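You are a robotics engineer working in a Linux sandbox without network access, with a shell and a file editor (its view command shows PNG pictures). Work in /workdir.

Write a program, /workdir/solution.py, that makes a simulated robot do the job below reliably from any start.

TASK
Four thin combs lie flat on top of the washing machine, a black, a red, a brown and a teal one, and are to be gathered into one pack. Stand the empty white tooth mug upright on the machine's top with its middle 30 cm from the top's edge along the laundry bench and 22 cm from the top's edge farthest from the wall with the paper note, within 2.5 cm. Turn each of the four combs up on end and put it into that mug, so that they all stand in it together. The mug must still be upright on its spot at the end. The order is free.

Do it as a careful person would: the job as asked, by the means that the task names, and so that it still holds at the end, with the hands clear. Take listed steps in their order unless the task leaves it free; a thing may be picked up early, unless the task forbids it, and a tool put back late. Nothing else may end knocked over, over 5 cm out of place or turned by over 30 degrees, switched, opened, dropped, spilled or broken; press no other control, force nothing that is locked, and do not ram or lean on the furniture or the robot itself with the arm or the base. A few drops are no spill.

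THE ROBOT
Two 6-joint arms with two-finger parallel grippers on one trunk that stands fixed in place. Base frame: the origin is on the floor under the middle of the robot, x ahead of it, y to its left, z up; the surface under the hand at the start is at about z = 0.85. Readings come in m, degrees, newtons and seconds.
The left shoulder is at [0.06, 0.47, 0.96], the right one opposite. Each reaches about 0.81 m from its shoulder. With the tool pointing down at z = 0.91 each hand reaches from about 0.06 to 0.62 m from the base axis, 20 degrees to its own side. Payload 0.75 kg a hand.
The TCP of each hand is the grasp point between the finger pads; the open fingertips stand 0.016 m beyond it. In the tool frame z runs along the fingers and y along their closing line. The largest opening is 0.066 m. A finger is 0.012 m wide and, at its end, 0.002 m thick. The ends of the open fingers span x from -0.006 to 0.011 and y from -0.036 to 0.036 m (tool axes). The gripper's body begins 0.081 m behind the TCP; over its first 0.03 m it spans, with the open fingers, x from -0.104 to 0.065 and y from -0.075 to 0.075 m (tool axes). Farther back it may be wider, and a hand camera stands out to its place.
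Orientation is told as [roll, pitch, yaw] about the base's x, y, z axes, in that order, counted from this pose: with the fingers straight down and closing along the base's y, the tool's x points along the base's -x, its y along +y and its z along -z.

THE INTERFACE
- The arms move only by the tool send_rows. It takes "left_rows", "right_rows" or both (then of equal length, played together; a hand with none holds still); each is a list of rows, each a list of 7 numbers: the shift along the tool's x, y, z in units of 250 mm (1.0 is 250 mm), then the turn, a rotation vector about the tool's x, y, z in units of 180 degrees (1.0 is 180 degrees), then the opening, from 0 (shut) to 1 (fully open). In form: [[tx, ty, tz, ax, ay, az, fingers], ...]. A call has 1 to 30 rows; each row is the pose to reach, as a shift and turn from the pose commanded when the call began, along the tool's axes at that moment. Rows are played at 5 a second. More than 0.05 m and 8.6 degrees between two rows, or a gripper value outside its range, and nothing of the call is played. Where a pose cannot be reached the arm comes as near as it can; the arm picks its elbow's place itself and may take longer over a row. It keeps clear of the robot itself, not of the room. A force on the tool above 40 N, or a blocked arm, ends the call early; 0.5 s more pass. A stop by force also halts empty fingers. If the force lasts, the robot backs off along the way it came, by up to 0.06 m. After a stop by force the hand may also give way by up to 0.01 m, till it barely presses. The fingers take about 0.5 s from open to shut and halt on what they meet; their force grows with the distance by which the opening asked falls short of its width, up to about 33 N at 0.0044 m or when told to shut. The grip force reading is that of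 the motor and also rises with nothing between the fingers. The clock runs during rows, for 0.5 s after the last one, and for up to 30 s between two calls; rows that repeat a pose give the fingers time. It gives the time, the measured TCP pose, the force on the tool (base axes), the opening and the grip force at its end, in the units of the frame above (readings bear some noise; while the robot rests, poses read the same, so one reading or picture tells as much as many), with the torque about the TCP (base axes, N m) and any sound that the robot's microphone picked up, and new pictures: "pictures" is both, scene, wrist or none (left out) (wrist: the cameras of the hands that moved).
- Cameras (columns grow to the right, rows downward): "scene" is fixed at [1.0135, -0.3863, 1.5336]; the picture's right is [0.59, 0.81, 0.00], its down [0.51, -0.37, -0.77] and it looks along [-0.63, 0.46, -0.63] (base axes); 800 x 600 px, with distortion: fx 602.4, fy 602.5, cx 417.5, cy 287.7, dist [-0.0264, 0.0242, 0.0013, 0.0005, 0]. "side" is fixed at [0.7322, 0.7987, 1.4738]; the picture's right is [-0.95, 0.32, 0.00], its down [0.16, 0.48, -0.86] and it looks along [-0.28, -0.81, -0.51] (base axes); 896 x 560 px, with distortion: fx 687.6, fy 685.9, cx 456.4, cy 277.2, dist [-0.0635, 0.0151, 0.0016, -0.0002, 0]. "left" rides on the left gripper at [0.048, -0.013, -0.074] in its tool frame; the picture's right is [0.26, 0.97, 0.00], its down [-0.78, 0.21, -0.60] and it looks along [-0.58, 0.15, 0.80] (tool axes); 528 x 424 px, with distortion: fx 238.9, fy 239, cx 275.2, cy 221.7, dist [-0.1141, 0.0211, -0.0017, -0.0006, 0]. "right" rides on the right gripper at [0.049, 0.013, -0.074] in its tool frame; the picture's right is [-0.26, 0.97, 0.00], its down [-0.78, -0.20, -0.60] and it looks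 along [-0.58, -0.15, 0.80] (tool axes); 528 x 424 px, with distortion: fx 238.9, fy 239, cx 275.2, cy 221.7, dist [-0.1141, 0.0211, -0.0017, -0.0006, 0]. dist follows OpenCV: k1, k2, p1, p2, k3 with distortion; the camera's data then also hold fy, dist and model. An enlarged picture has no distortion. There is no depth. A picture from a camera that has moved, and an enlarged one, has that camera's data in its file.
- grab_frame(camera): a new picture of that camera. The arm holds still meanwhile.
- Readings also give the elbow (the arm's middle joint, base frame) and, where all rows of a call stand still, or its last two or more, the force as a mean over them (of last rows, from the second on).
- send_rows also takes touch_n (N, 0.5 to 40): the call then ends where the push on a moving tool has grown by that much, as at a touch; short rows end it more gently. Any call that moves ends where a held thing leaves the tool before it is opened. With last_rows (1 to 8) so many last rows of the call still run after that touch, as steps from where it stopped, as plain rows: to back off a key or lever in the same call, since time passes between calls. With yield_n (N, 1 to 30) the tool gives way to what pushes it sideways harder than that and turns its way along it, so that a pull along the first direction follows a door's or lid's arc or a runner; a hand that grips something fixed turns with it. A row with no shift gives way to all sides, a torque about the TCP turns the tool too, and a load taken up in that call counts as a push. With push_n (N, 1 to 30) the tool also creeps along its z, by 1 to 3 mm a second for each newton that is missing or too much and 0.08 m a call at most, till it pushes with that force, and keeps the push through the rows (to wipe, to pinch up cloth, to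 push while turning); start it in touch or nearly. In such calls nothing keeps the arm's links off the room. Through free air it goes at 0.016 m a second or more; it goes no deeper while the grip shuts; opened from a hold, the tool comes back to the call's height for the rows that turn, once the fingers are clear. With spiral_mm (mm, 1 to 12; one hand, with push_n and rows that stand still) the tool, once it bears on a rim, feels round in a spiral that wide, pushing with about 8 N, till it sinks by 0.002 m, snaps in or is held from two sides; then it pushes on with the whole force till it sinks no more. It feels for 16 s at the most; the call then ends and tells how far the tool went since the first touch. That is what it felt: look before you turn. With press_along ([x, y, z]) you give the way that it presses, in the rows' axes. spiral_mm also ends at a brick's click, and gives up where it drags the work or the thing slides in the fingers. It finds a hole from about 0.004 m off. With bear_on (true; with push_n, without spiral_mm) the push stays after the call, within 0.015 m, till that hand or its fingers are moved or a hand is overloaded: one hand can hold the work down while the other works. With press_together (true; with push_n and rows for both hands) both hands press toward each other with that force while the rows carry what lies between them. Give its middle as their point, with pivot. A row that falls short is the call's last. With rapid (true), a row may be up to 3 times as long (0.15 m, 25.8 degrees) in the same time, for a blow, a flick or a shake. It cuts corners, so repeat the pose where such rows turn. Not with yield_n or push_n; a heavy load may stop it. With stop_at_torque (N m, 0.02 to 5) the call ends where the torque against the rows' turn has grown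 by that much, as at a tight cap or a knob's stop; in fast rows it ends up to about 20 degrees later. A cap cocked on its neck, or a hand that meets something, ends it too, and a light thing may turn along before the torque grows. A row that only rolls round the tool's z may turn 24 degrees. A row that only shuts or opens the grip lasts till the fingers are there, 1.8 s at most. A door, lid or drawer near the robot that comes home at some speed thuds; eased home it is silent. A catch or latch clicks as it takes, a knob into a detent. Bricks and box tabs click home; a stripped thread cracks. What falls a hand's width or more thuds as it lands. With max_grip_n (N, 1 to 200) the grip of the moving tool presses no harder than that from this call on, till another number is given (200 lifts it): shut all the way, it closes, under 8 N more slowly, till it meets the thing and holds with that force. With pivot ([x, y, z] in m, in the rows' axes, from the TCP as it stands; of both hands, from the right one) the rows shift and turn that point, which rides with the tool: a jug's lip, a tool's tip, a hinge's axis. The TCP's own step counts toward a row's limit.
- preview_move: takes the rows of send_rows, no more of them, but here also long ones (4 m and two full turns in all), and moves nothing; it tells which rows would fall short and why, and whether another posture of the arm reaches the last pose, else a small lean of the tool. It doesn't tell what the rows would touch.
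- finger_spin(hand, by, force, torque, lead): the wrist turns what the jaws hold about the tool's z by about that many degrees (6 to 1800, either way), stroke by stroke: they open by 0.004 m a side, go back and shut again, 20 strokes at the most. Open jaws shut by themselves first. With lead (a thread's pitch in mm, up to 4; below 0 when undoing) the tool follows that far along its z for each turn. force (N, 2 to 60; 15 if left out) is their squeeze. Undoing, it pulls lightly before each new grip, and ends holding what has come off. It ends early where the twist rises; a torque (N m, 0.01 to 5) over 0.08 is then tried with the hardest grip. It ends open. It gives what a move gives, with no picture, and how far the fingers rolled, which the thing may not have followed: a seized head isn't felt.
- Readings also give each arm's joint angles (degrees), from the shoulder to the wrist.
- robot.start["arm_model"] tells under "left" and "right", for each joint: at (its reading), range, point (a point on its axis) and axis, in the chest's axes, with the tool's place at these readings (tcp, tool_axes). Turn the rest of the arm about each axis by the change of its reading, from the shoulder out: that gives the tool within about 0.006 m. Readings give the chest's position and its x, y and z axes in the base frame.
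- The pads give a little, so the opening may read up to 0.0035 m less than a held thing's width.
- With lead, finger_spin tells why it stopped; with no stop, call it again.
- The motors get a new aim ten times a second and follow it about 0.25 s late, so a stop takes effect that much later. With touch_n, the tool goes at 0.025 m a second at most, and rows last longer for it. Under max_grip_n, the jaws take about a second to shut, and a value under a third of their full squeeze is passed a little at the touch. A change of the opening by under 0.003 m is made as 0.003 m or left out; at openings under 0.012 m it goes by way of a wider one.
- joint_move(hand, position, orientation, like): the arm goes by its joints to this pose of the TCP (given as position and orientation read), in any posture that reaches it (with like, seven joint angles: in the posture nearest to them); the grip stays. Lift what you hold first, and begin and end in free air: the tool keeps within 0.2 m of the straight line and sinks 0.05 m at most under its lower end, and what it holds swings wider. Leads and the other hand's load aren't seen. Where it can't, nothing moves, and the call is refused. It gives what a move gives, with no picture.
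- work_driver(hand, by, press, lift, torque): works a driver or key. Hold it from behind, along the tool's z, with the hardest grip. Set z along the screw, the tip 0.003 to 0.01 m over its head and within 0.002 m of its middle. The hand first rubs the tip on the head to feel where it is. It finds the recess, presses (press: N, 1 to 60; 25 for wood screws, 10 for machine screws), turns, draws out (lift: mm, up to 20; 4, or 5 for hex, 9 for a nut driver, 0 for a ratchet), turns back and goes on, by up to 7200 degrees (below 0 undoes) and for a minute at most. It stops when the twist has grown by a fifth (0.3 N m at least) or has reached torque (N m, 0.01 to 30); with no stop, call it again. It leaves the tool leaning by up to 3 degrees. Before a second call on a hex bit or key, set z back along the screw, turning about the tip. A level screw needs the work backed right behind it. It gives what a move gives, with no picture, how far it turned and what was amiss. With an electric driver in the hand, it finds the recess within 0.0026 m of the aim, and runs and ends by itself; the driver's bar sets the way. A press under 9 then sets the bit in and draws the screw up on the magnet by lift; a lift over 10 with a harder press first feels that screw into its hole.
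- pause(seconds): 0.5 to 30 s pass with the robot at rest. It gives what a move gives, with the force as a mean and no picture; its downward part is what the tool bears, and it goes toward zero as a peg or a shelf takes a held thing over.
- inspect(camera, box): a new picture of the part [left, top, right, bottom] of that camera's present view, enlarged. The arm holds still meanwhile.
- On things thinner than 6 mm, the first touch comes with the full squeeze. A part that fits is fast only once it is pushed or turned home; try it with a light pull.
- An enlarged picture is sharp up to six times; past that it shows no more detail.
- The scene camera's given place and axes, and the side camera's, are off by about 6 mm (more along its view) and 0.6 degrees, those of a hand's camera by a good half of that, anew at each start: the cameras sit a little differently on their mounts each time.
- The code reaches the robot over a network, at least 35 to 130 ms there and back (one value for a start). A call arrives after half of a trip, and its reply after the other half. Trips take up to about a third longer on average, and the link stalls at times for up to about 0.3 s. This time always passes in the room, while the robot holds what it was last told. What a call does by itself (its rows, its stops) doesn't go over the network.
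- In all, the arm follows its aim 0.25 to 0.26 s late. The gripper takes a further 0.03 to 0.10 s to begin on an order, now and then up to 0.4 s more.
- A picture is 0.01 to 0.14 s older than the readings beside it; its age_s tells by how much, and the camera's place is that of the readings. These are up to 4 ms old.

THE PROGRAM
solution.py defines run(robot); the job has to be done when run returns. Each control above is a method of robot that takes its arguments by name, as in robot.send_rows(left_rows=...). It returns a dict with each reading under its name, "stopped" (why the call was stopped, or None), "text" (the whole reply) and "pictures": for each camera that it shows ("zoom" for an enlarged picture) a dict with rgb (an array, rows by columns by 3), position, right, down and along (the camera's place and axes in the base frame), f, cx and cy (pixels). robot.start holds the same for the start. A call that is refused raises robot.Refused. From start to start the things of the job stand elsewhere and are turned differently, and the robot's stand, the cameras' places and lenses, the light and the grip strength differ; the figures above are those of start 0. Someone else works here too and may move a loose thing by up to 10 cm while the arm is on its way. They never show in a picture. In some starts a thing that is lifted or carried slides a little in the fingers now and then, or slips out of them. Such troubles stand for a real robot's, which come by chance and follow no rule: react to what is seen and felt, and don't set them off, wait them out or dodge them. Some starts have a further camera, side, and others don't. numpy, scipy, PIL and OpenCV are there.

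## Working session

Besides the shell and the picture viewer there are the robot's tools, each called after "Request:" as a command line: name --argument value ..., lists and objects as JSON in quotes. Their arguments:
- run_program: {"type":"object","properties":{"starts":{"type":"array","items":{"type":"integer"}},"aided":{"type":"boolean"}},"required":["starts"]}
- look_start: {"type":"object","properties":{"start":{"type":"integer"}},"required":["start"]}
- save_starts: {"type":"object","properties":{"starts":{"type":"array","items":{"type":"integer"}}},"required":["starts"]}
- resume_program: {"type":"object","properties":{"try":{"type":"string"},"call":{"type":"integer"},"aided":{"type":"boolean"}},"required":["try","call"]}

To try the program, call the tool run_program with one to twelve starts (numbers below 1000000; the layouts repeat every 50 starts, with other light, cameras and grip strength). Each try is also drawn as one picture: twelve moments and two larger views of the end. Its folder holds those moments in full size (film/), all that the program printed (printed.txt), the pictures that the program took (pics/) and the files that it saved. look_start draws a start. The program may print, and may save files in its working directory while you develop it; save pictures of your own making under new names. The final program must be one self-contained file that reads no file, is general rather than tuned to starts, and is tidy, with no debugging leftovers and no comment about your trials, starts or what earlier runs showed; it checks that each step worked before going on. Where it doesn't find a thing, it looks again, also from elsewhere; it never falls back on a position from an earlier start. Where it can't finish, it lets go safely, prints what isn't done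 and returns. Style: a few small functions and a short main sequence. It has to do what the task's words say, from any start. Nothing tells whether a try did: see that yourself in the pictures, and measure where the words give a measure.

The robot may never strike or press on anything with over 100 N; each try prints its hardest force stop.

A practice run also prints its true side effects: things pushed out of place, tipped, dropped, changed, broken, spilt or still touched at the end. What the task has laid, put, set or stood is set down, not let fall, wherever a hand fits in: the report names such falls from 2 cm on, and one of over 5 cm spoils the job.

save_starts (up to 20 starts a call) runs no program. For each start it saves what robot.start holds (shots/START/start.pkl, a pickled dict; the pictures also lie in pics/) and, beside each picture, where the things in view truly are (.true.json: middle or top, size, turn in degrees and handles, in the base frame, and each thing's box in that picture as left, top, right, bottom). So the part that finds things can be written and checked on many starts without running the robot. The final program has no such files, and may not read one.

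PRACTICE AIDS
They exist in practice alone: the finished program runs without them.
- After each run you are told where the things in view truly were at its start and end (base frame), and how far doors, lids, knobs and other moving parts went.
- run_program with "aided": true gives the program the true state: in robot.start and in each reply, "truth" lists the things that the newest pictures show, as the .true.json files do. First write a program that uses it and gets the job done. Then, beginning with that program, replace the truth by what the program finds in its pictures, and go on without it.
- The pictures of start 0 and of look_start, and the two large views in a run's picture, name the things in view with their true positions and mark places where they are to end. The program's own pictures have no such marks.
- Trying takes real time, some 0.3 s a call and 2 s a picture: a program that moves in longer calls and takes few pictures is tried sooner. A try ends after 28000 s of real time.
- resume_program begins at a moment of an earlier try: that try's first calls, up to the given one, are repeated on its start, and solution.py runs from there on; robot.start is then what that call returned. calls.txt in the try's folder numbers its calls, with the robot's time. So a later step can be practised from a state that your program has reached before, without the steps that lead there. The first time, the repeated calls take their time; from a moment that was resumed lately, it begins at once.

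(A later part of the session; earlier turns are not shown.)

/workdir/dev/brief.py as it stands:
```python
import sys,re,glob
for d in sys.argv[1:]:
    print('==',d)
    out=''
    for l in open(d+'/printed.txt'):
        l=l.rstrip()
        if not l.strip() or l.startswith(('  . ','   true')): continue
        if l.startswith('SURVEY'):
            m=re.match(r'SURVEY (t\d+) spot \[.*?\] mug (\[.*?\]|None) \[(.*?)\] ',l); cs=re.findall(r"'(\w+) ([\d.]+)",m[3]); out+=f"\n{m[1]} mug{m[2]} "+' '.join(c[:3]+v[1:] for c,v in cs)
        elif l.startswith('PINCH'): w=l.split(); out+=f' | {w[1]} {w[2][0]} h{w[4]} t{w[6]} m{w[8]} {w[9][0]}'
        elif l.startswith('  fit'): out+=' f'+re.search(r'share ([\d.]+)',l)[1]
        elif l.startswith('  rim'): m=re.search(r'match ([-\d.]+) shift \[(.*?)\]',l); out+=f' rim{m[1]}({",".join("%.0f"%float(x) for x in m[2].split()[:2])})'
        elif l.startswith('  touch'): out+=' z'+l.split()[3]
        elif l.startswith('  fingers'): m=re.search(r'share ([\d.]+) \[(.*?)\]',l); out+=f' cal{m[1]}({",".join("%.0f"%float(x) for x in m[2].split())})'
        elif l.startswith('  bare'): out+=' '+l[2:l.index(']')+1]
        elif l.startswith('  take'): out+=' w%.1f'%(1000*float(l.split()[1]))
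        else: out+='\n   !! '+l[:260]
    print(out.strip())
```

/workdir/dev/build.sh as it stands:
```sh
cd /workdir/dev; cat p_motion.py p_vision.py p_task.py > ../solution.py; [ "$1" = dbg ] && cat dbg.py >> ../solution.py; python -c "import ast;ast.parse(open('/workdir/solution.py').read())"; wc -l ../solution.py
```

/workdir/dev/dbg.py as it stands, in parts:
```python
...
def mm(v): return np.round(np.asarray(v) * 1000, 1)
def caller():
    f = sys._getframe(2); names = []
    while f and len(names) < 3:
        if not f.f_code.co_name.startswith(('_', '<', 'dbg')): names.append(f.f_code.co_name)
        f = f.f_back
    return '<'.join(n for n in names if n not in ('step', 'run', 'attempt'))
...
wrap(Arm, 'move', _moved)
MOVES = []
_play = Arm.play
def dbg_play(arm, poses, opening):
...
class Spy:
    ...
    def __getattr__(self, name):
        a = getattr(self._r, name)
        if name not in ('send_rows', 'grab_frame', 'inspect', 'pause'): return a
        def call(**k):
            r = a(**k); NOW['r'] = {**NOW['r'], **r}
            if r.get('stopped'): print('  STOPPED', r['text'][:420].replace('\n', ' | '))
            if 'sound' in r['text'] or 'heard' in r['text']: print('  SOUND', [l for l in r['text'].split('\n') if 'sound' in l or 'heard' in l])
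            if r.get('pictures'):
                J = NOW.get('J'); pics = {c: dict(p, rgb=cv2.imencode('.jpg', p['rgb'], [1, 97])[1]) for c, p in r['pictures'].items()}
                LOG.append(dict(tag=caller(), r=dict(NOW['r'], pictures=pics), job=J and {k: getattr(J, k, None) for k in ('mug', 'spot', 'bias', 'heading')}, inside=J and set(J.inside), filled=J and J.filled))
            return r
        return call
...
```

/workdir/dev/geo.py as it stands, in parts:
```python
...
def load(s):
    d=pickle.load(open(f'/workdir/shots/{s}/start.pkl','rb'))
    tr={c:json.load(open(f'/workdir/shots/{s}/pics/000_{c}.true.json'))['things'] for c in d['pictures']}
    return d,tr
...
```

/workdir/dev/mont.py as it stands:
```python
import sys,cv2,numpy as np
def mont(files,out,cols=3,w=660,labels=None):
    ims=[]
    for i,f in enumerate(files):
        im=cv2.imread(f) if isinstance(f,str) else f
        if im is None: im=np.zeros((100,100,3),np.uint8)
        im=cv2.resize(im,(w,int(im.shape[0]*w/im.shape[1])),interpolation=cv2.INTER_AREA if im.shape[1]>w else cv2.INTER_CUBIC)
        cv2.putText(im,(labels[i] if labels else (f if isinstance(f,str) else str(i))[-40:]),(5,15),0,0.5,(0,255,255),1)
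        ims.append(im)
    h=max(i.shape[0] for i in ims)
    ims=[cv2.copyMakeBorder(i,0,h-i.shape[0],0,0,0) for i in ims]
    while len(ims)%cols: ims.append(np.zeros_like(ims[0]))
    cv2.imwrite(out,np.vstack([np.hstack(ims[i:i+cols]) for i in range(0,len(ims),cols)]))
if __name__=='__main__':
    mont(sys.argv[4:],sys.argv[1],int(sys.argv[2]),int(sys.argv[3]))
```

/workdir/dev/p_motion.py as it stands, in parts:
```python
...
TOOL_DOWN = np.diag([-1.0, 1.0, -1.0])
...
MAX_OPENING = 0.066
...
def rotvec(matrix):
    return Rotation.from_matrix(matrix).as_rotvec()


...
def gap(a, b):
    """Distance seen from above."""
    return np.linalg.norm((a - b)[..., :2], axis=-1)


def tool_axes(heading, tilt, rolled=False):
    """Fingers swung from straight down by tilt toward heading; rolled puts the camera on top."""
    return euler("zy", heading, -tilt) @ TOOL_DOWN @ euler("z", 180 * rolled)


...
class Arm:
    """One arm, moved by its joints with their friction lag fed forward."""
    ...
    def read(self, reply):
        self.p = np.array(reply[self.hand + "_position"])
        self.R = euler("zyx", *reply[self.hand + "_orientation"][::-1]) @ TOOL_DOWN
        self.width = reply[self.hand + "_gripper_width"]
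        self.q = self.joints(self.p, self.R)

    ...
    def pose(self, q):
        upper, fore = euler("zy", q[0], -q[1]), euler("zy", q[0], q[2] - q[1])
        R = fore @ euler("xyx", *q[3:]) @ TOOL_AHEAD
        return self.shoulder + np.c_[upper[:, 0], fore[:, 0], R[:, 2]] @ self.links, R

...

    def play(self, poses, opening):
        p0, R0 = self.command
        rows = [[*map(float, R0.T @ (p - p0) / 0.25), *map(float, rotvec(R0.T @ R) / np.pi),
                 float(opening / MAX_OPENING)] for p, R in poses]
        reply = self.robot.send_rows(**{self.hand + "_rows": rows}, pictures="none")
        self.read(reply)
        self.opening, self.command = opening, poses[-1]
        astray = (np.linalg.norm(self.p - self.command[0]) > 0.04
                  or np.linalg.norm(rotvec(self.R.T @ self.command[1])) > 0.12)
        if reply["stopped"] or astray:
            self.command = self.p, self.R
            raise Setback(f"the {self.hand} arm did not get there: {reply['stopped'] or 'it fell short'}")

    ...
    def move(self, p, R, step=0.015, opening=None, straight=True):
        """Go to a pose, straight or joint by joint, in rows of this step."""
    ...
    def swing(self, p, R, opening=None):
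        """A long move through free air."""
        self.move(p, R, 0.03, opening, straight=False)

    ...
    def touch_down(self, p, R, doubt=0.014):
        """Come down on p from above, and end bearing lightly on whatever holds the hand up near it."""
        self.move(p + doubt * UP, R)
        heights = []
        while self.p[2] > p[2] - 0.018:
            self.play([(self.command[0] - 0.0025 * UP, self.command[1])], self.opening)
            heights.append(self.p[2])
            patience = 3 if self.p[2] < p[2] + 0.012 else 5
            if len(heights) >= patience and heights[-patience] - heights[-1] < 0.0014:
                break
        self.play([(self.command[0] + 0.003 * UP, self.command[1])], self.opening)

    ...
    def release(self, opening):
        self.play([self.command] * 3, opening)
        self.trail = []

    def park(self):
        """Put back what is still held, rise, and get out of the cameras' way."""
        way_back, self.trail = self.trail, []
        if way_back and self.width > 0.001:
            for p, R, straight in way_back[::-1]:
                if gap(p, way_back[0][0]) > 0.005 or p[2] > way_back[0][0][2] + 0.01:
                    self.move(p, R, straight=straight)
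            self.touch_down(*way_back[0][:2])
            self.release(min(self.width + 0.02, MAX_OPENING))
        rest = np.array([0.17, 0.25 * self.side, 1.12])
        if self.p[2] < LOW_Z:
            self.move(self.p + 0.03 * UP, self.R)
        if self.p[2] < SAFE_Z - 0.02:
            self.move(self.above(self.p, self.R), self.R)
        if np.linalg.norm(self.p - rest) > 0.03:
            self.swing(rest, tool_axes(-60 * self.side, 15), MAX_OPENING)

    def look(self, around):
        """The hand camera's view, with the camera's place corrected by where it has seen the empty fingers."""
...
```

```bash
cd /workdir; cat > /tmp/t.py <<'E'
import sys,glob; sys.path.insert(0,'/workdir/dev')
from lib import *
class Rb: pass
r=Rb(); r.start=geo.load(2)[0]; A={h:Arm(r,h) for h in('left','right')}
rows=[]
for d in sorted(glob.glob('/workdir/runs/01[3-9]*')+glob.glob('/workdir/runs/02[1-4]*')):
    try: M=pickle.load(open(d+'/moves.pkl','rb'))
    except Exception: continue
    for h in A:
        m=[e for e in M if e['hand']==h and 'q' in e]; a=A[h]
        parks=[(e['t'],np.abs(e['aims'][-1]-e['q']).max()) for e in m if e['tag'].startswith('move<swing<park') and gap(e['p'],np.array([0.17,0.25*a.side,0]))<0.05]
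        if max(x[1] for x in parks)>2.2: print(d[-13:],h,[f'{t:.0f}:{v:.1f}' for t,v in parks][:14])
        for i,e in enumerate(m[:-1]):
            if e['tag'].startswith(('release','take')):
                pc,Rc=a.pose(e['c0']); p,R=a.pose(e['q0']); p1,R1=a.pose(e['q'])
                rows.append((e['tag'].split('<')[0]+'<'+e['tag'].split('<')[1],1000*(pc-p)[2],np.degrees(np.linalg.norm(rotvec(Rc.T@R))),1000*(p1-p)[2],m[i-1]['F'],e['F']))
for k in sorted({r[0] for r in rows}):
    v=np.array([r[1:] for r in rows if r[0]==k]); print(k,len(v)); print(np.percentile(v,[0,10,50,90,100],axis=0).T.round(1))
E
python /tmp/t.py; grep -rl "out of reach" runs/0[012]*/printed.txt | head
```

```text
024_start1052 right ['6:0.4', '46:8.3', '63:8.5', '64:8.7', '119:8.4', '174:8.7', '210:10.1', '314:8.7', '315:8.7', '325:8.6']
release<exp_move 38
[[-15.6 -14.3  -9.8  -6.8  21.5]
 [  0.6   1.    1.2   1.7   2. ]
 [ -9.   -2.6  -0.1   0.4   1.4]
 [ -1.9   3.1   6.6   9.   10.4]
 [ -4.6  -2.5   1.3   5.9   7.3]]
release<move_mug 79
[[-24.1 -14.7  -9.1  -6.5  15.6]
 [  0.6   0.8   1.2   1.8   3. ]
 [ -9.   -4.4  -0.1   1.    1.6]
 [ -3.8   3.5   6.8   9.9  12.7]
 [ -5.1  -2.7   1.2   5.2  10.5]]
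release<park 16
[[-14.1 -12.7  -7.5  -6.1  -5. ]
 [  0.5   0.7   1.    1.3   1.6]
 [ -0.5  -0.2  -0.    0.3   0.3]
 [  3.7   4.2   5.7   7.2   8.4]
 [ -0.6   0.4   4.1   6.3   7.9]]
release<relay 99
[[-13.8 -12.3  -9.4  -5.7   0.4]
 [  0.5   0.8   1.2   1.5   2. ]
 [ -1.7  -0.3   0.3   0.7   1. ]
 [  3.4   5.1   7.6  10.3  12. ]
 [ -0.5  -0.    5.   11.8  15.2]]
release<stand_comb 223
[[-12.   -7.8  -4.3  -0.2   2. ]
 [  0.    0.3   0.5   0.8   3.8]
 [ -3.5  -1.7  -0.4   0.4   1.6]
 [ -7.6  -2.7   2.4   6.2   7.3]
 [ -6.4  -2.8   0.4   4.5   6.3]]
take<exp_move 38
[[-18.4 -14.5  -8.2  -6.3  -5.6]
 [  0.4   0.6   0.8   1.6   2.2]
 [ -4.2  -1.7  -0.6   0.1   1.1]
 [  4.5   5.5   6.5   9.5  10. ]
 [  0.7   2.1   6.8   9.4  10.3]]
take<move_mug 80
[[-18.  -15.1  -7.8  -6.3  21.8]
 [  0.3   0.5   0.7   1.5   2.1]
 [ -2.6  -1.2  -0.4  -0.1   1.2]
 [ -0.4   5.3   6.4  10.1  11.6]
 [ -0.5   4.3   7.2   9.   11.3]]
take<pinch 379
[[-14.8 -10.6  -8.6  -5.8  18. ]
 [  0.2   0.8   1.1   1.4   6.1]
 [ -1.2  -0.2   0.    0.2   1.3]
 [ -4.2   6.5   9.8  12.9  24.3]
 [ -4.7   5.    7.7  10.6  21.5]]
runs/025_start1052/printed.txt
```

```bash
cd /workdir; cat > solution.py <<'E'
import numpy as np
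def show(tag, r):
    extra = [l for l in r["text"].split("\n") if l.startswith("right hand") or "command" in l]
    print(tag, r["time_s"], r["right_position"], r["right_orientation"], r["right_ft_force"], r["right_joint angles"], extra)
def run(robot):
    show("start", robot.start)
    o = 0.034 / 0.066
    send = lambda rows: robot.send_rows(right_rows=rows, pictures="none")
    show("release", send([[0, 0, 0, 0, 0, 0, o]] * 3))
    show("null", send([[0, 0, 0, 0, 0, 0, o]] * 3))
    up = np.array([-0.6, 0, -0.8])
    from scipy.spatial.transform import Rotation
    R = Rotation.from_euler("xyz", robot.start["right_orientation"], degrees=True).as_matrix() @ np.diag([-1.0, 1, -1])
    for k in range(4):
        show("up20", send([[*map(float, R.T @ [0, 0, 0.01 * i / 0.25]), 0, 0, 0, o] for i in (1, 2)]))
    r = send([[0, 0, 0, 0, 0, 0, o]])
    show("joint_move", robot.joint_move(hand="right", position=r["right_position"], orientation=r["right_orientation"], like=r["right_joint angles"]))
    show("null", send([[0, 0, 0, 0, 0, 0, o]] * 3))
E
```

```text
(no output)
```

Request:
resume_program --try "024_start1052" --call 21

```text
start 1052: the program ran to its end; ended at 44 s after 9 calls; force stops 0; side effects: none; picture: runs/026_start1052/film.png
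truly, at the start (base frame, m): tooth mug middle [0.398, 0.005, 0.899], turned -35.0 degrees; washing machine top top [0.65, 0.11, 0.85], turned -90.0 degrees; comb middle [0.451, -0.164, 0.852], turned 177.0 degrees; comb middle [0.449, -0.097, 0.852], turned 169.0 degrees; comb middle [0.472, 0.148, 0.852], turned 175.0 degrees; comb middle [0.494, 0.228, 0.852], turned -167.0 degrees; wristwatch middle [0.452, -0.237, 0.855], turned 170.0 degrees
truly, at the end (base frame, m): tooth mug middle [0.534, -0.005, 0.899], turned -21.0 degrees; washing machine top top [0.65, 0.11, 0.85], turned -90.0 degrees; comb middle [0.451, -0.164, 0.852], turned 177.0 degrees; comb middle [0.449, -0.097, 0.852], turned 169.0 degrees; comb middle [0.472, 0.148, 0.852], turned 175.0 degrees; comb middle [0.494, 0.228, 0.852], turned -167.0 degrees; soda scoop middle [0.73, 0.025, 0.867], turned 0.0 degrees; wristwatch middle [0.452, -0.237, 0.855], turned 170.0 degrees; soda crystal tub middle [0.77, 0.18, 0.893], turned -90.0 degrees; cream jar lid middle [0.85, -0.258, 0.927], turned -90.0 degrees; cream jar middle [0.85, -0.258, 0.89], turned -90.0 degrees; cleaning cloth middle [0.387, 0.508, 0.851], its own corners [[0.271, 0.617, 0.851], [0.277, 0.399, 0.851], [0.497, 0.404, 0.851], [0.491, 0.622, 0.851]], 100% lying open
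start 33.1 [0.5389, -0.0354, 0.954] [-1.4, 37.2, -166.4] [-1.6, -6.1, 9.8] [47.9, 41.3, 0.0, 55.0, -23.6, 53.3, -137.1] []
release 35.0 [0.5388, -0.0355, 0.9543] [-1.6, 37.2, -166.8] [-8.7, -9.5, -2.0] [47.9, 41.3, 0.0, 55.0, -23.7, 53.4, -136.8] ["right hand out of reach, approached as far as the arm can: row 1 (row 1: the arm can't take that pose from this posture; short by 0.0 m and 4.0 degrees)"]
null 36.3 [0.5389, -0.0354, 0.9545] [-1.6, 37.2, -166.8] [-6.9, -8.5, -2.6] [47.9, 41.3, 0.0, 54.9, -23.7, 53.4, -136.8] []
up20 37.6 [0.5311, -0.0362, 0.9328] [-0.9, 36.5, -166.4] [17.0, 20.5, 1.2] [48.5, 41.3, 0.0, 58.9, -25.0, 50.9, -134.5] []
up20 38.8 [0.5298, -0.0367, 0.9438] [-0.3, 35.8, -165.8] [-3.0, -3.1, -8.8] [48.5, 40.9, 0.0, 57.0, -23.8, 53.5, -136.5] []
up20 39.9 [0.5309, -0.0355, 0.9627] [-0.2, 35.7, -165.8] [-2.5, -2.0, -10.1] [48.5, 40.9, 0.0, 53.4, -22.9, 57.0, -138.2] []
up20 40.9 [0.5308, -0.0352, 0.9827] [-0.2, 35.7, -165.7] [-2.1, -2.3, -10.9] [48.5, 40.7, 0.0, 49.9, -22.0, 60.4, -139.9] []
joint_move 42.6 [0.531, -0.0351, 0.9799] [-0.1, 35.4, -165.7] [0.9, 0.4, 4.6] [48.5, 41.0, 0.0, 49.8, -21.9, 60.5, -139.9] []
null 43.9 [0.5308, -0.0353, 0.9788] [0.0, 35.3, -165.6] [2.4, 2.8, 5.9] [48.5, 41.1, 0.0, 49.9, -21.9, 60.5, -139.9] []
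```

```bash
cd /workdir/dev; python - <<'E'
s=open('p_motion.py').read()
def rep(a,b):
    global s
    assert s.count(a)==1,a
    s=s.replace(a,b)
rep('''        self.width = reply[self.hand + "_gripper_width"]
''','''        self.width, self.posture = reply[self.hand + "_gripper_width"], reply[self.hand + "_joint angles"]
''')
rep('''    def play(self, poses, opening):
''','''    def anchor(self):
        """Rows count from the robot's own record of the commanded pose; make that record agree with ours."""
        p, R = self.command
        angles = Rotation.from_matrix(R @ TOOL_DOWN).as_euler("xyz", degrees=True)
        self.read(self.robot.joint_move(hand=self.hand, position=p.tolist(), orientation=angles.tolist(),
                                        like=self.posture))

    def play(self, poses, opening):
''')
rep('''        if reply["stopped"] or astray:
            self.command = self.p, self.R
            raise''','''        if reply["stopped"]:
            self.command = self.p, self.R
        elif astray or "out of reach" in reply["text"]:
            self.command = self.p, self.R
            self.anchor()
        if reply["stopped"] or astray:
            raise''')
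rep('''    def park(self):
        """Put back what is still held, rise, and get out of the cameras' way."""
        way_back, self.trail = self.trail, []
        if way_back and self.width > 0.001:
            for p, R, straight in way_back[::-1]:
                if gap(p, way_back[0][0]) > 0.005 or p[2] > way_back[0][0][2] + 0.01:
                    self.move(p, R, straight=straight)
            self.touch_down(*way_back[0][:2])
            self.release(min(self.width + 0.02, MAX_OPENING))
        rest''','''    def put_back(self):
        """Carry the held thing back the way it came, and set it down."""
        origin, axes, _ = self.trail[0]
        while len(self.trail) > 1:
            *earlier, (p, R, straight) = self.trail
            if gap(p, origin) > 0.005 or p[2] > origin[2] + 0.01:
                self.move(p, R, straight=straight)
            self.trail = earlier
        self.touch_down(origin, axes)
        self.release(min(self.width + 0.02, MAX_OPENING))

    def park(self):
        """Put back what is still held, rise, and get out of the cameras' way."""
        if self.trail and self.width > 0.001:
            self.put_back()
        self.trail = []
        rest''')
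rep('''            self.swing(rest, tool_axes(-60 * self.side, 15), MAX_OPENING)
''','''            self.swing(rest, tool_axes(-60 * self.side, 15), MAX_OPENING)
            self.anchor()
''')
open('p_motion.py','w').write(s)
s=open('dbg.py').read()
rep("('send_rows', 'grab_frame', 'inspect', 'pause')","('send_rows', 'grab_frame', 'inspect', 'pause', 'joint_move')")
rep("""            if r.get('stopped'): print('  STOPPED', r['text'][:420].replace('\\n', ' | '))
""","""            if r.get('stopped'): print('  STOPPED', r['stopped'])
            if 'out of reach' in r['text']: print('  SHORT', caller(), [l for l in r['text'].split('\\n') if 'out of reach' in l])
""")
rep("MOVES = []\n","""_anchor = Arm.anchor
def dbg_anchor(arm):
    p, R, t = arm.p, arm.R, NOW['r']['time_s']; _anchor(arm)
    big = np.linalg.norm(arm.p - p) > 0.004
    print('  ANCHOR' if big else '  . anchor', caller(), arm.hand[0], 'dt %.1f' % (NOW['r']['time_s'] - t), 'moved', mm(arm.p - p), np.round(np.degrees(rotvec(arm.R @ R.T)), 1))
Arm.anchor = dbg_anchor
MOVES = []
""")
open('dbg.py','w').write(s)
E
sh build.sh dbg
```

```text
982 ../solution.py
```

Request:
run_program --starts '[1052]'

```text
start 1052: the program ran to its end; ended at 503 s after 325 calls; force stops 0; side effects: none; picture: runs/027_start1052/film.png
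truly, at the start (base frame, m): tooth mug middle [0.398, 0.005, 0.899], turned -35.0 degrees; washing machine top top [0.65, 0.11, 0.85], turned -90.0 degrees; comb middle [0.451, -0.164, 0.852], turned 177.0 degrees; comb middle [0.449, -0.097, 0.852], turned 169.0 degrees; comb middle [0.472, 0.148, 0.852], turned 175.0 degrees; comb middle [0.494, 0.228, 0.852], turned -167.0 degrees; wristwatch middle [0.452, -0.237, 0.855], turned 170.0 degrees
truly, at the end (base frame, m): tooth mug middle [0.545, -0.001, 0.899], turned -38.0 degrees; washing machine top top [0.65, 0.11, 0.85], turned -90.0 degrees; comb middle [0.56, 0.007, 0.934], turned 31.0 degrees; comb middle [0.565, 0.009, 0.934], turned 31.0 degrees; comb middle [0.551, 0.004, 0.934], turned -149.0 degrees; comb middle [0.556, 0.005, 0.934], turned -149.0 degrees; wristwatch middle [0.452, -0.237, 0.855], turned 170.0 degrees; cleaning cloth middle [0.387, 0.508, 0.851], its own corners [[0.271, 0.617, 0.851], [0.277, 0.399, 0.851], [0.497, 0.404, 0.851], [0.491, 0.622, 0.851]], 100% lying open
```

```bash
cd /workdir/dev; python brief.py ../runs/027_start1052 | cut -c1-260; grep "anchor" ../runs/027_start1052/printed.txt | head -8; sed -n 12,22p ../runs/027_start1052/printed.txt | cut -c1-170
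```

```text
== ../runs/027_start1052
t8 mug[-133.    7.] tea.97 bla.89 red.92 bro.96 cal0.88(3,1,-7) rim0.86(-2,14) cal0.72(1,2,-5) rim0.50(-5,-2) w7.7 z+8.4
   !!   SHORT play<release<move_mug ["right hand out of reach, approached as far as the arm can: row 1 (row 1: the arm can't take that pose from this posture; short by 0.0 m and 3.0 degrees)"]
t47 mug[12. -2.] bla.89 bro.95 red.91 tea.97 cal0.95(4,1,-7) rim0.80(-10,20) | brown r h351 t30 m30 d cal1.00(2,-0,-6) f1.00 f1.00 z+1.9 w32.8 f0.94 rim0.56(2,0) rim0.65(1,-4)
t122 mug[12. -1.] bla.84 red.91 tea.98 | teal r h357 t30 m30 d f1.00 f1.00 z+1.7 w32.8 f0.93 rim0.52(2,-1) rim0.77(2,-4)
t179 mug[14.  0.] bla.84 red.91 | black l h12 t25 m20 r cal0.82(3,1,-3) f1.00 cal0.89(3,1,-3) f1.00 z+3.0 w32.8 z+1.4
t228 mug[14.  0.] red.91 bla.98 | black r h90 t30 m30 d f1.00 f1.00 z+2.3 w32.8 f0.89 rim0.53(2,-2) rim0.79(0,-4)
t286 mug[14.  0.] red.91 | red l h354 t25 m20 r cal0.97(4,1,-3) f1.00 f1.00 z+2.8 w32.8 z+1.2
t335 mug[14.  0.] red.97 | red r h90 t30 m30 d f1.00 f1.00 z+1.8 w32.8
   !!   STOPPED stopped in row 4 (right hand): the held thing left the tool; the commanded pose is now the measured one
   !! Looking again, as the right arm did not get there: stopped in row 4 (right hand): the held thing left the tool; the commanded pose is now the measured one.
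t366 mug[14.  0.] red.97 | red r h90 t30 m20 d f1.00 f1.00 z+2.1 w32.8
   !!   STOPPED stopped in row 1 (right hand): the held thing left the tool; the commanded pose is now the measured one
   !! Looking again, as the right arm did not get there: stopped in row 1 (right hand): the held thing left the tool; the commanded pose is now the measured one.
t398 mug[14.  0.] red.97 | red l h270 t30 m19 r f1.00 f1.00 z+2.3 w32.8 z+1.8
t443 mug[14.  0.] red.97 | red r h90 t30 m30 d f1.00 f1.00 z+1.8 w33.0 f0.86 rim0.57(2,-0) rim0.77(0,-4)
t502 mug[15.  0.] 
   !! The four combs stand in the mug on its spot.
  . anchor park<park l dt 0.9 moved [-0.5  0.7 -2.7] [ 0.2  0.1 -0.4]
  . anchor park<park r dt 0.8 moved [-0.7 -0.2 -0.8] [ 0.  -0.1  0.7]
  . anchor play<release<move_mug r dt 0.8 moved [-0.4 -0.3 -3.2] [-0.2  0.2 -0. ]
  . anchor park<park r dt 0.9 moved [-1.  -0.1 -0.1] [ 0.1  0.2 -0.1]
  . anchor park<park r dt 0.8 moved [-0.8 -0.7 -0.8] [-0.   0.1  0. ]
  . anchor park<park r dt 0.9 moved [-1.  -0.3 -0.4] [-0.2  0.1  0. ]
  . anchor park<park r dt 0.9 moved [-0.6 -0.8 -1.9] [-0.3  0.1 -0.1]
  . anchor park<park l dt 0.9 moved [-0.7  0.9 -0.6] [ 0.1 -0.   0. ]
  fingers look<move_mug share 0.72 [ 1.1  1.5 -5.1]
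  rim sight_mug<move_mug match 0.50 shift [-5.  -2.5  0. ] pic 3
  . move_mug r t24 [ 0.399 -0.03   0.94 ] e [-0.2 -0.4 -5.8] [-0.9  0.5 -0. ] F [3.4, 4.4, 8.4] w 0.0341 sl 43
  take 0.0077 32.7
  . move_mug r t27 [ 0.397 -0.028  0.951] e [-0.8  0.4 -7.7] [-0.8  0.3 -0. ] F [-0.2, -0.6, -7.9] w 0.0064 sl 45
  . move_mug r t30 [ 0.53  -0.037  0.954] e [-0.2 -1.9 -5.3] [-0.6  0.4 -0.1] F [-19.5, -22.3, -4.8] w 0.0046 sl 26
  . touch_down<move_mug r t31 [ 0.532 -0.035  0.948] e [1.9 0.1 4.1] [ 0.1 -0.8  0.1] F [13.6, 15.8, 15.9] w 0.0046 sl 28
  touch move_mug at +8.4 side [2.8 0.5] z [9.1, 9.0, 8.6, 8.5, 8.4] Fz [17.1, 18.3, 11.2]
  SHORT play<release<move_mug ["right hand out of reach, approached as far as the arm can: row 1 (row 1: the arm can't take that pose from this posture; short by 0.0 m an
  . anchor play<release<move_mug r dt 0.8 moved [-0.4 -0.3 -3.2] [-0.2  0.2 -0. ]
  . move_mug r t38 [ 0.533 -0.034  0.985] e [ 0.4  0.4 -5.2] [-0.3  0.2  0.1] F [-21.3, -23.4, -7.0] w 0.0337 sl 19
```

```bash
cd /workdir; cat > /tmp/t.py <<'E'
import sys,glob; sys.path.insert(0,'/workdir/dev')
from lib import *
class Rb: pass
r=Rb(); r.start=geo.load(2)[0]; a=Arm(r,'right')
for d in('024_start1156','027_start1052'):
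  M=[e for e in pickle.load(open(f'/workdir/runs/{d}/moves.pkl','rb')) if e['hand']=='right']
  for e,n in zip(M,M[1:]):
    if e['tag'].startswith('move<swing<park') and not n['tag'].startswith('move<swing<park'):
        pc,Rc=a.pose(n['c0']); p,R=a.pose(n['q0'])
        print(d,'t%.0f'%e['t'],'aim-got',(e['aims'][-1]-e['q']).round(1),'then meas-cmd',(1000*(p-pc)).round(1),np.degrees(rotvec(R@Rc.T)).round(1))
E
python /tmp/t.py; grep "  \. " runs/027_start1052/printed.txt | grep -v anchor | sed -n 1,40p | cut -c1-130 | awk 'NR%2'
```

```text
024_start1156 t6 aim-got [ 0.4  0.1  0.6 -0.1 -0.7  0. ] then meas-cmd [ 0.8 -1.6  2.3] [-0.2  0.2 -0.4]
024_start1156 t40 aim-got [-0.3  0.4  0.3  0.3  0.8  0.1] then meas-cmd [1.7 3.9 0.8] [ 0.5 -0.6  0.3]
024_start1156 t57 aim-got [-0.3 -0.1  0.3  0.4  0.2 -0.1] then meas-cmd [0.4 1.1 2.2] [ 0.4 -0.6  0.1]
024_start1156 t108 aim-got [-0.5 -0.  -0.   0.3  0.5 -0.6] then meas-cmd [-0.2  1.8  0.3] [ 0.4 -0.3 -0.2]
024_start1156 t161 aim-got [0.5 0.5 0.7 0.3 0.4 0.4] then meas-cmd [4.4 2.4 2.3] [ 0.3 -0.6 -0.1]
024_start1156 t263 aim-got [-0.   0.4  0.2  0.1  0.4  0. ] then meas-cmd [1.4 2.5 0. ] [ 0.2 -0.2  0. ]
027_start1052 t7 aim-got [-0.   0.3  0.3  0.1 -0.2 -0.6] then meas-cmd [ 0.   0.6 -0.5] [-0.1 -0.   0.1]
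027_start1052 t46 aim-got [0.1 1.  0.1 0.3 0.1 0.3] then meas-cmd [ 1.8  2.5 -3.8] [-0.8  0.2  0. ]
027_start1052 t66 aim-got [0.2 1.  0.1 0.3 0.4 0.3] then meas-cmd [ 2.5  2.5 -4.1] [-0.7  0.   0.1]
027_start1052 t121 aim-got [ 0.1  0.8 -0.2  0.3  0.5  0.4] then meas-cmd [ 1.9  2.2 -4.8] [-0.9  0.   0.2]
027_start1052 t178 aim-got [-0.1  1.3  0.5  0.3 -0.1  0.2] then meas-cmd [ 2.   2.9 -4. ] [-1.1  0.2  0.1]
027_start1052 t285 aim-got [0.2 1.3 0.2 0.  0.3 0.3] then meas-cmd [ 2.6  3.5 -4.2] [-0.9  0.4  0. ]
027_start1052 t365 aim-got [-0.9 -0.  -0.1  0.8  0.6 -0.5] then meas-cmd [-0.4 -0.1  0.1] [ 0.2 -0.2 -0. ]
027_start1052 t397 aim-got [-0.4 -0.2  0.   0.4  0.6 -0.3] then meas-cmd [-0.2 -0.3  0.8] [ 0.3 -0.3 -0.1]
  . swing<park<park l t3 [0.171 0.249 1.119] e [ 0.8 -1.1 -0.5] [ 0.4 -0.3  0.2] F [4.5, -7.9, 8.5] w 0.066 sl 35
  . swing<move_mug r t17 [ 0.345 -0.058  1.06 ] e [ 1.   0.5 -9.7] [-1.2  0.5  0. ] F [-7.4, -16.8, -5.8] w 0.0341 sl 49
  . settle<move_mug r t21 [ 0.405 -0.026  0.985] e [ 1.3  1.5 -6.6] [-0.3  0.1  0. ] F [5.9, 12.4, -2.0] w 0.0341 sl 48
  . move_mug r t24 [ 0.399 -0.03   0.94 ] e [-0.2 -0.4 -5.8] [-0.9  0.5 -0. ] F [3.4, 4.4, 8.4] w 0.0341 sl 43
  . move_mug r t30 [ 0.53  -0.037  0.954] e [-0.2 -1.9 -5.3] [-0.6  0.4 -0.1] F [-19.5, -22.3, -4.8] w 0.0046 sl 26
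  . move_mug r t38 [ 0.533 -0.034  0.985] e [ 0.4  0.4 -5.2] [-0.3  0.2  0.1] F [-21.3, -23.4, -7.0] w 0.0337 sl 19
  . swing<park<park r t46 [ 0.17  -0.251  1.118] e [ 0.  -1.  -2.4] [-0.4  0.   0. ] F [4.7, 9.4, 8.0] w 0.0656 sl 35
  . swing<park<park r t66 [ 0.171 -0.25   1.119] e [ 0.5 -0.2 -1.4] [-0.  -0.1 -0. ] F [5.1, 9.8, 6.7] w 0.0656 sl 35
  . pinch<stand_comb r t73 [ 0.355 -0.099  0.946] e [-0.6 -1.3 -0.9] [-0.4 -0.  -0. ] F [2.1, 2.8, 6.1] w 0.0517 sl 56
  . pinch<stand_comb r t77 [ 0.394 -0.085  0.888] e [-0.1  0.6 -1.5] [0.1 0.1 0.2] F [-8.6, -16.2, -0.3] w 0.0517 sl 50
  . pinch<stand_comb r t87 [ 0.393 -0.087  0.902] e [-0.6 -0.3 -2.1] [-0.1 -0.2  0. ] F [-0.3, -1.5, -9.7] w 0.0328 sl 52
  . swing<turn_up<stand_comb r t92 [ 0.44  -0.078  1.109] e [ 0.2 -1.  -1.5] [-0.5  0.1 -0.4] F [10.2, 16.1, 4.1] w 0.0328 sl 24
  . settle<stand_comb r t103 [ 0.519 -0.007  1.107] e [-1.2 -0.6 -1.8] [-0.2  0.3 -0. ] F [-16.1, -18.8, -7.6] w 0.0328 sl 29
  . stand_comb r t106 [ 0.529 -0.002  1.05 ] e [-0.2 -0.4 -0.2] [ 0.1  0.2 -0.1] F [2.1, 5.4, 7.6] w 0.0328 sl 27
  . stand_comb r t112 [ 0.494 -0.022  1.044] e [ 1.   0.3 -0.2] [0.2 0.1 0. ] F [15.4, 17.2, 1.0] w 0.0458 sl 27
  . swing<park<park r t121 [ 0.17  -0.251  1.118] e [-0.3 -1.2 -1.7] [-0.  -0.1  0.1] F [5.5, 9.7, 7.6] w 0.0658 sl 35
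  . pinch<stand_comb r t130 [ 0.356 -0.175  0.946] e [ 0.3 -1.8 -0.5] [-0.2  0.2 -0.2] F [1.7, 3.6, 7.1] w 0.0517 sl 41
  . pinch<stand_comb r t134 [ 0.395 -0.161  0.889] e [ 0.5  0.1 -0.2] [-0.4 -0.1  0.2] F [-9.7, -11.3, 1.7] w 0.0517 sl 36
  . pinch<stand_comb r t144 [ 0.394 -0.162  0.902] e [-1.6 -1.3 -1.6] [-0.1  0.  -0.2] F [-1.7, -2.1, -9.9] w 0.0328 sl 38
  . swing<turn_up<stand_comb r t149 [ 0.439 -0.078  1.109] e [-0.1 -1.7 -1.9] [-0.2  0.2 -0.3] F [10.3, 15.0, 4.4] w 0.0328 sl 24
```

```bash
cd /workdir; cat dev/p_motion.py > solution.py; cat >> solution.py <<'E'

def run(robot):
    np.set_printoptions(precision=1, suppress=True)
    arm = Arm(robot, "right"); rest = np.array([0.17, -0.25, 1.12]), tool_axes(60, 15); out = np.array([0.4, -0.1, 1.05]), tool_axes(0, 25)
    lag = arm.lag.copy()
    def trip(tag):
        for name, pose in (("out", out), ("rest", rest)):
            arm.lag = lag.copy(); arm.swing(*pose)
            print(tag, name, 1000 * (arm.p - pose[0]), np.degrees(rotvec(arm.R @ pose[1].T)))
    def anchor(pose):
        p, R = pose
        r = robot.joint_move(hand="right", position=p.tolist(), orientation=Rotation.from_matrix(R @ TOOL_DOWN).as_euler("xyz", degrees=True).tolist(), like=arm.posture)
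        arm.read(r); print("  after: meas-given", 1000 * (arm.p - p), np.degrees(rotvec(arm.R @ R.T)), [l for l in r["text"].split("\n") if ":" not in l[:22] or "command" in l])
    trip("plain"); trip("plain")
    for k in range(2):
        anchor(arm.command); trip("given")
    for k in range(3):
        anchor(arm.command); arm.command = arm.p, arm.R; trip("measured")
E
```

```text
(no output)
```

Request:
run_program --starts '[1052]'

```text
start 1052: the program ran to its end; ended at 49 s after 19 calls; force stops 0; side effects: none; picture: runs/028_start1052/film.png
truly, at the start (base frame, m): tooth mug middle [0.398, 0.005, 0.899], turned -35.0 degrees; washing machine top top [0.65, 0.11, 0.85], turned -90.0 degrees; comb middle [0.451, -0.164, 0.852], turned 177.0 degrees; comb middle [0.449, -0.097, 0.852], turned 169.0 degrees; comb middle [0.472, 0.148, 0.852], turned 175.0 degrees; comb middle [0.494, 0.228, 0.852], turned -167.0 degrees; wristwatch middle [0.452, -0.237, 0.855], turned 170.0 degrees
truly, at the end (base frame, m): tooth mug middle [0.398, 0.005, 0.899], turned -35.0 degrees; washing machine top top [0.65, 0.11, 0.85], turned -90.0 degrees; comb middle [0.451, -0.164, 0.852], turned 177.0 degrees; comb middle [0.449, -0.097, 0.852], turned 169.0 degrees; comb middle [0.472, 0.148, 0.852], turned 175.0 degrees; comb middle [0.494, 0.228, 0.852], turned -167.0 degrees; wristwatch middle [0.452, -0.237, 0.855], turned 170.0 degrees
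plain out [-0.2  0.  -2.4] [ 0.   0.4 -0.1]
plain rest [-0.1  0.5  0.6] [ 0.   0.1 -0.1]
plain out [-1.   2.7 -0.2] [-0.1 -0.   0.1]
plain rest [ 1.7 -0.3 -0.4] [-0.  -0.2 -0.3]
  after: meas-given [1.3 0.9 0.1] [ 0.1 -0.  -0.2] []
given out [ -0.4  -0.5 -10.2] [-1.1  0.5  0.1]
given rest [ 2.5  3.4 -5. ] [-0.9  0.5  0. ]
  after: meas-given [ 2.5  3.5 -3.8] [-0.6  0.4 -0. ] []
given out [ 0.2 -0.1 -9.6] [-1.   0.8  0.2]
given rest [ 1.5  1.7 -5.2] [-1.   0.4 -0.2]
  after: meas-given [ 2.5  3.5 -4. ] [-0.9  0.2 -0.5] []
measured out [-3.1 -0.9 -2.8] [-0.3  0.4  0.7]
measured rest [-1.8 -0.9 -0.2] [-0.2  0.2  0.3]
  after: meas-given [ 0.5 -0.   0.4] [-0.1  0.1 -0. ] []
measured out [ -0.9  -0.8 -10.8] [-0.8  0.7  0.2]
measured rest [ 0.1  3.2 -5.2] [-1.1  0.2 -0.1]
  after: meas-given [ 1.9  3.7 -4. ] [-0.8 -0.1 -0. ] []
measured out [-2.4 -2.1 -4.4] [-0.5  0.7  0.2]
measured rest [-0.7 -2.   0.1] [-0.3  0.4 -0.2]
```

```bash
cd /workdir; sh dev/build.sh dbg; for s in 1105 1208 1311; do awk '/STOPPED/{if(!seen){n=7; seen=1}} n>0 && /^  \. /{print; n--}' runs/024_start$s/printed.txt | cut -c1-120; echo; done; cat > /tmp/t.py <<'E'
import sys,glob; sys.path.insert(0,'/workdir/dev')
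from lib import *
for d in sorted(glob.glob('/workdir/runs/024*'))+['/workdir/runs/027_start1052']:
    M=pickle.load(open(d+'/moves.pkl','rb')); st=open(d+'/printed.txt').read().count('STOPPED')
    print(d[-9:],st,*[f"{h[0]} {[e for e in M if e['hand']==h][-1]['lag'][:,1:3].ravel().round(1)}" for h in('left','right')])
print([geo.load(s)[0]['right_position'] for s in range(6)],[geo.load(s)[0]['right_orientation'] for s in range(6)])
E
python /tmp/t.py
```

```text
982 ../solution.py
  . park<park r t80 [ 0.437 -0.171  1.071] e [ 0.7 -1.8  0.6] [-0.4 -0.3 -0.2] F [-0.1, -1.4, -8.8] w 0.0 sl 51
  . swing<park<park r t84 [ 0.169 -0.251  1.118] e [-0.6 -1.4 -1.7] [-0.4 -0.5 -0.3] F [4.7, 7.7, 7.2] w 0.0656 sl 35
  . swing<pinch<stand_comb r t90 [ 0.358 -0.105  1.07 ] e [ 0.5 -1.6 -0.2] [-0.4 -0.4 -0.2] F [-7.8, -12.9, -5.5] w 0.05
  . pinch<stand_comb r t92 [ 0.359 -0.103  0.943] e [ 1.7 -0.1  0.4] [-0.3 -0.2 -0.1] F [0.2, 3.7, 6.0] w 0.0516 sl 42
  . pinch<stand_comb r t94 [ 0.396 -0.094  0.902] e [1.7 1.  2. ] [-0.2 -0.3 -0. ] F [-8.0, -12.4, 2.0] w 0.0516 sl 36
  . park<park r t96 [ 0.398 -0.096  0.931] e [ 1.7 -1.8 -0.6] [-0.4 -0.3 -0.2] F [-0.3, -1.1, -9.7] w 0.0516 sl 40
  . park<park r t99 [ 0.398 -0.097  1.069] e [-0.3 -1.8 -1.4] [-0.3 -0.  -0.2] F [0.3, -0.9, -9.5] w 0.0516 sl 51

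  . park<park r t137 [ 0.381 -0.088  1.071] e [0.4 0.2 0.7] [ 0.1 -0.   0.1] F [-4.4, -8.4, -8.9] w 0.0 sl 45
  . swing<park<park r t140 [ 0.172 -0.251  1.119] e [ 1.5 -0.8 -1. ] [ 0.  -0.4 -0.2] F [6.1, 8.6, 8.3] w 0.0656 sl 35
  . swing<pinch<stand_comb r t146 [ 0.327 -0.128  1.069] e [ 1.4  0.1 -0.8] [ 0.2 -0.1  0.3] F [-6.6, -13.5, -5.4] w 0.0
  . pinch<stand_comb r t148 [ 0.327 -0.129  0.947] e [ 0.9 -0.9 -0.3] [0.1 0.  0.1] F [0.4, 1.5, 6.6] w 0.0515 sl 38
  . pinch<stand_comb r t150 [ 0.338 -0.104  0.9  ] e [ 3.5  0.8 -0.2] [ 0. -0. -0.] F [-6.1, -12.4, 2.2] w 0.0515 sl 32
  . pinch<stand_comb r t152 [ 0.354 -0.096  0.89 ] e [0.5 2.  0.5] [-0.  -0.   0.4] F [-8.0, -12.1, 1.9] w 0.0515 sl 31
  . touch_down<pinch<stand_comb r t153 [ 0.355 -0.098  0.882] e [1.2 0.4 0.3] [ 0.2 -0.1 -0.1] F [0.7, 3.0, 6.3] w 0.051

  . park<park r t260 [ 0.412 -0.051  1.072] e [ 1.4 -1.3  2. ] [-0.3 -0.3 -0.4] F [-16.1, -16.1, -9.8] w 0.0 sl 27
  . swing<park<park r t263 [ 0.171 -0.249  1.121] e [0.5 0.5 0.9] [ 0.2 -0.8 -0.1] F [5.8, 8.0, 6.8] w 0.066 sl 35
  . swing<pinch<stand_comb r t268 [ 0.401 -0.111  1.071] e [-0.2  1.3  1.4] [-0.1 -0.3 -0.3] F [-12.8, -9.7, -5.9] w 0.0
  . pinch<stand_comb r t271 [ 0.402 -0.112  0.956] e [0.9 0.8 5. ] [ 0.2 -0.5 -0.3] F [2.0, 0.6, 5.7] w 0.052 sl 47
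  . pinch<stand_comb r t273 [ 0.404 -0.076  0.903] e [0.5 0.6 2.9] [ 0.2 -0.2  0.2] F [-8.4, -10.0, 2.4] w 0.052 sl 40
  . pinch<stand_comb r t275 [ 0.406 -0.061  0.888] e [ 0.7 -0.8  0.7] [-0.2 -0.3  0. ] F [-10.9, -11.6, 1.2] w 0.052 sl 
  . touch_down<pinch<stand_comb r t276 [ 0.407 -0.06   0.882] e [1.4 0.4 2.2] [-0.1 -0.3  0.1] F [1.5, 1.6, 6.0] w 0.052

start1000 0 l [-1.5 -0.6 -0.7  0.3] r [-1.  -0.6 -0.2  0.3]
start1052 1 l [-1.8 -0.9 -0.6  0.2] r [-4.4 -8.2 -3.  -3. ]
start1105 3 l [-1.5 -0.6 -0.6  0.4] r [-1.6 -0.7 -0.9  0.3]
start1156 0 l [-1.7 -0.6 -0.7  0.5] r [-1.5 -0.5 -0.8  0.5]
start1208 1 l [-1.7 -0.7 -0.6  0.3] r [-1.7 -0.6 -0.9  0.4]
start1259 0 l [-1.5 -0.5 -0.6  0.4] r [-1.7 -1.  -0.8  0.2]
start1311 1 l [-1.1 -0.5 -0.1  0.5] r [-1.8 -0.5 -0.8  0.4]
start1362 0 l [-1.5 -0.9 -0.8  0.3] r [-1.7 -0.9 -0.6  0.5]
start1414 0 l [-1.5 -0.9 -0.9  0.1] r [-1.6 -0.6 -0.7  0.5]
start1465 0 l [-1.6 -0.4 -0.6  0.5] r [-1.5 -0.8 -0.8  0.4]
start1517 0 l [-1.6 -0.6 -0.7  0.5] r [-1.5 -0.6 -0.6  0.5]
start1568 0 l [-1.5 -0.4 -0.7  0.5] r [-1.7 -0.8 -0.6  0.2]
start1052 2 l [-0.2 -1.   0.4  0.3] r [-0.6 -1.  -0.1  0.3]
[[0.272, -0.101, 1.1339], [0.2794, -0.0789, 1.1344], [0.279, -0.0803, 1.1336], [0.2604, -0.1279, 1.1347], [0.2758, -0.0903, 1.1342], [0.2694, -0.1077, 1.1338]] [[-0.6, 0.4, 0.0], [-0.6, 0.3, 0.0], [-0.6, 0.3, 0.2], [-0.5, 0.2, 0.1], [-0.7, 0.4, 0.2], [-0.6, 0.4, 0.0]]
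```

```bash
cd /workdir/dev; python - <<'E'
s=open('p_motion.py').read()
def rep(a,b):
    global s
    assert s.count(a)==1,a
    s=s.replace(a,b)
rep('''        """Rows count from the robot's own record of the commanded pose; make that record agree with ours."""
        p, R = self.command
''','''        """Command the present pose outright, since rows count from the commanded one and that is in doubt.

        The shoulder sags a degree more after a joint move than after rows."""
        self.command = self.p, self.R
        p, R = self.pose(self.q + [0, 1, 0, 0, 0, 0])
''')
rep('''        elif astray or "out of reach" in reply["text"]:
            self.command = self.p, self.R
''','''        elif astray or "out of reach" in reply["text"]:
''')
rep('''            self.swing(rest, tool_axes(-60 * self.side, 15), MAX_OPENING)
            self.anchor()
''','''            self.swing(rest, tool_axes(-60 * self.side, 15), MAX_OPENING)
            if np.linalg.norm(self.p - rest) > 0.015:
                self.anchor()
''')
rep('''        while self.p[2] > p[2] - 0.018:
''','''        while p[2] - 0.018 < self.p[2] < self.command[0][2] + 0.02:
''')
open('p_motion.py','w').write(s)
s=open('dbg.py').read()
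rep("big = np.linalg.norm(arm.p - p) > 0.004","big = True")
open('dbg.py','w').write(s)
E
sh build.sh dbg; cat > /tmp/t.py <<'E'
import sys,glob; sys.path.insert(0,'/workdir/dev')
from lib import *
class Rb: pass
r=Rb(); r.start=geo.load(2)[0]; A={h:Arm(r,h) for h in('left','right')}
free=[];last=[]
for d in sorted(glob.glob('/workdir/runs/01[3-9]*')+glob.glob('/workdir/runs/02[1-4]*')):
    if '1052' in d: continue
    try: M=pickle.load(open(d+'/moves.pkl','rb'))
    except Exception: continue
    for e,n,nn in zip(M,M[1:],M[2:]):
        if 'touch_down' in e['tag'] and n['tag'].startswith('touch_down') and 'q' in n:
            a=A[e['hand']]; dz=1000*(a.pose(e['q'])[0]-a.pose(e['aims'][-1])[0])[2]
            (free if e['p'][2]-n['p'][2]>0.001 and nn['tag'].startswith('touch_down') else last).append(dz)
print('still descending afterwards',len(free),np.percentile(free,[50,90,99,99.9,100]).round(1),'else',np.percentile(last,[50,90,99,100]).round(1))
E
python /tmp/t.py
```

```text
985 ../solution.py
still descending afterwards 2390 [ 7.1  8.9 11.7 13.3 16.8] else [ 9.5 13.4 17.4 22.6]
```

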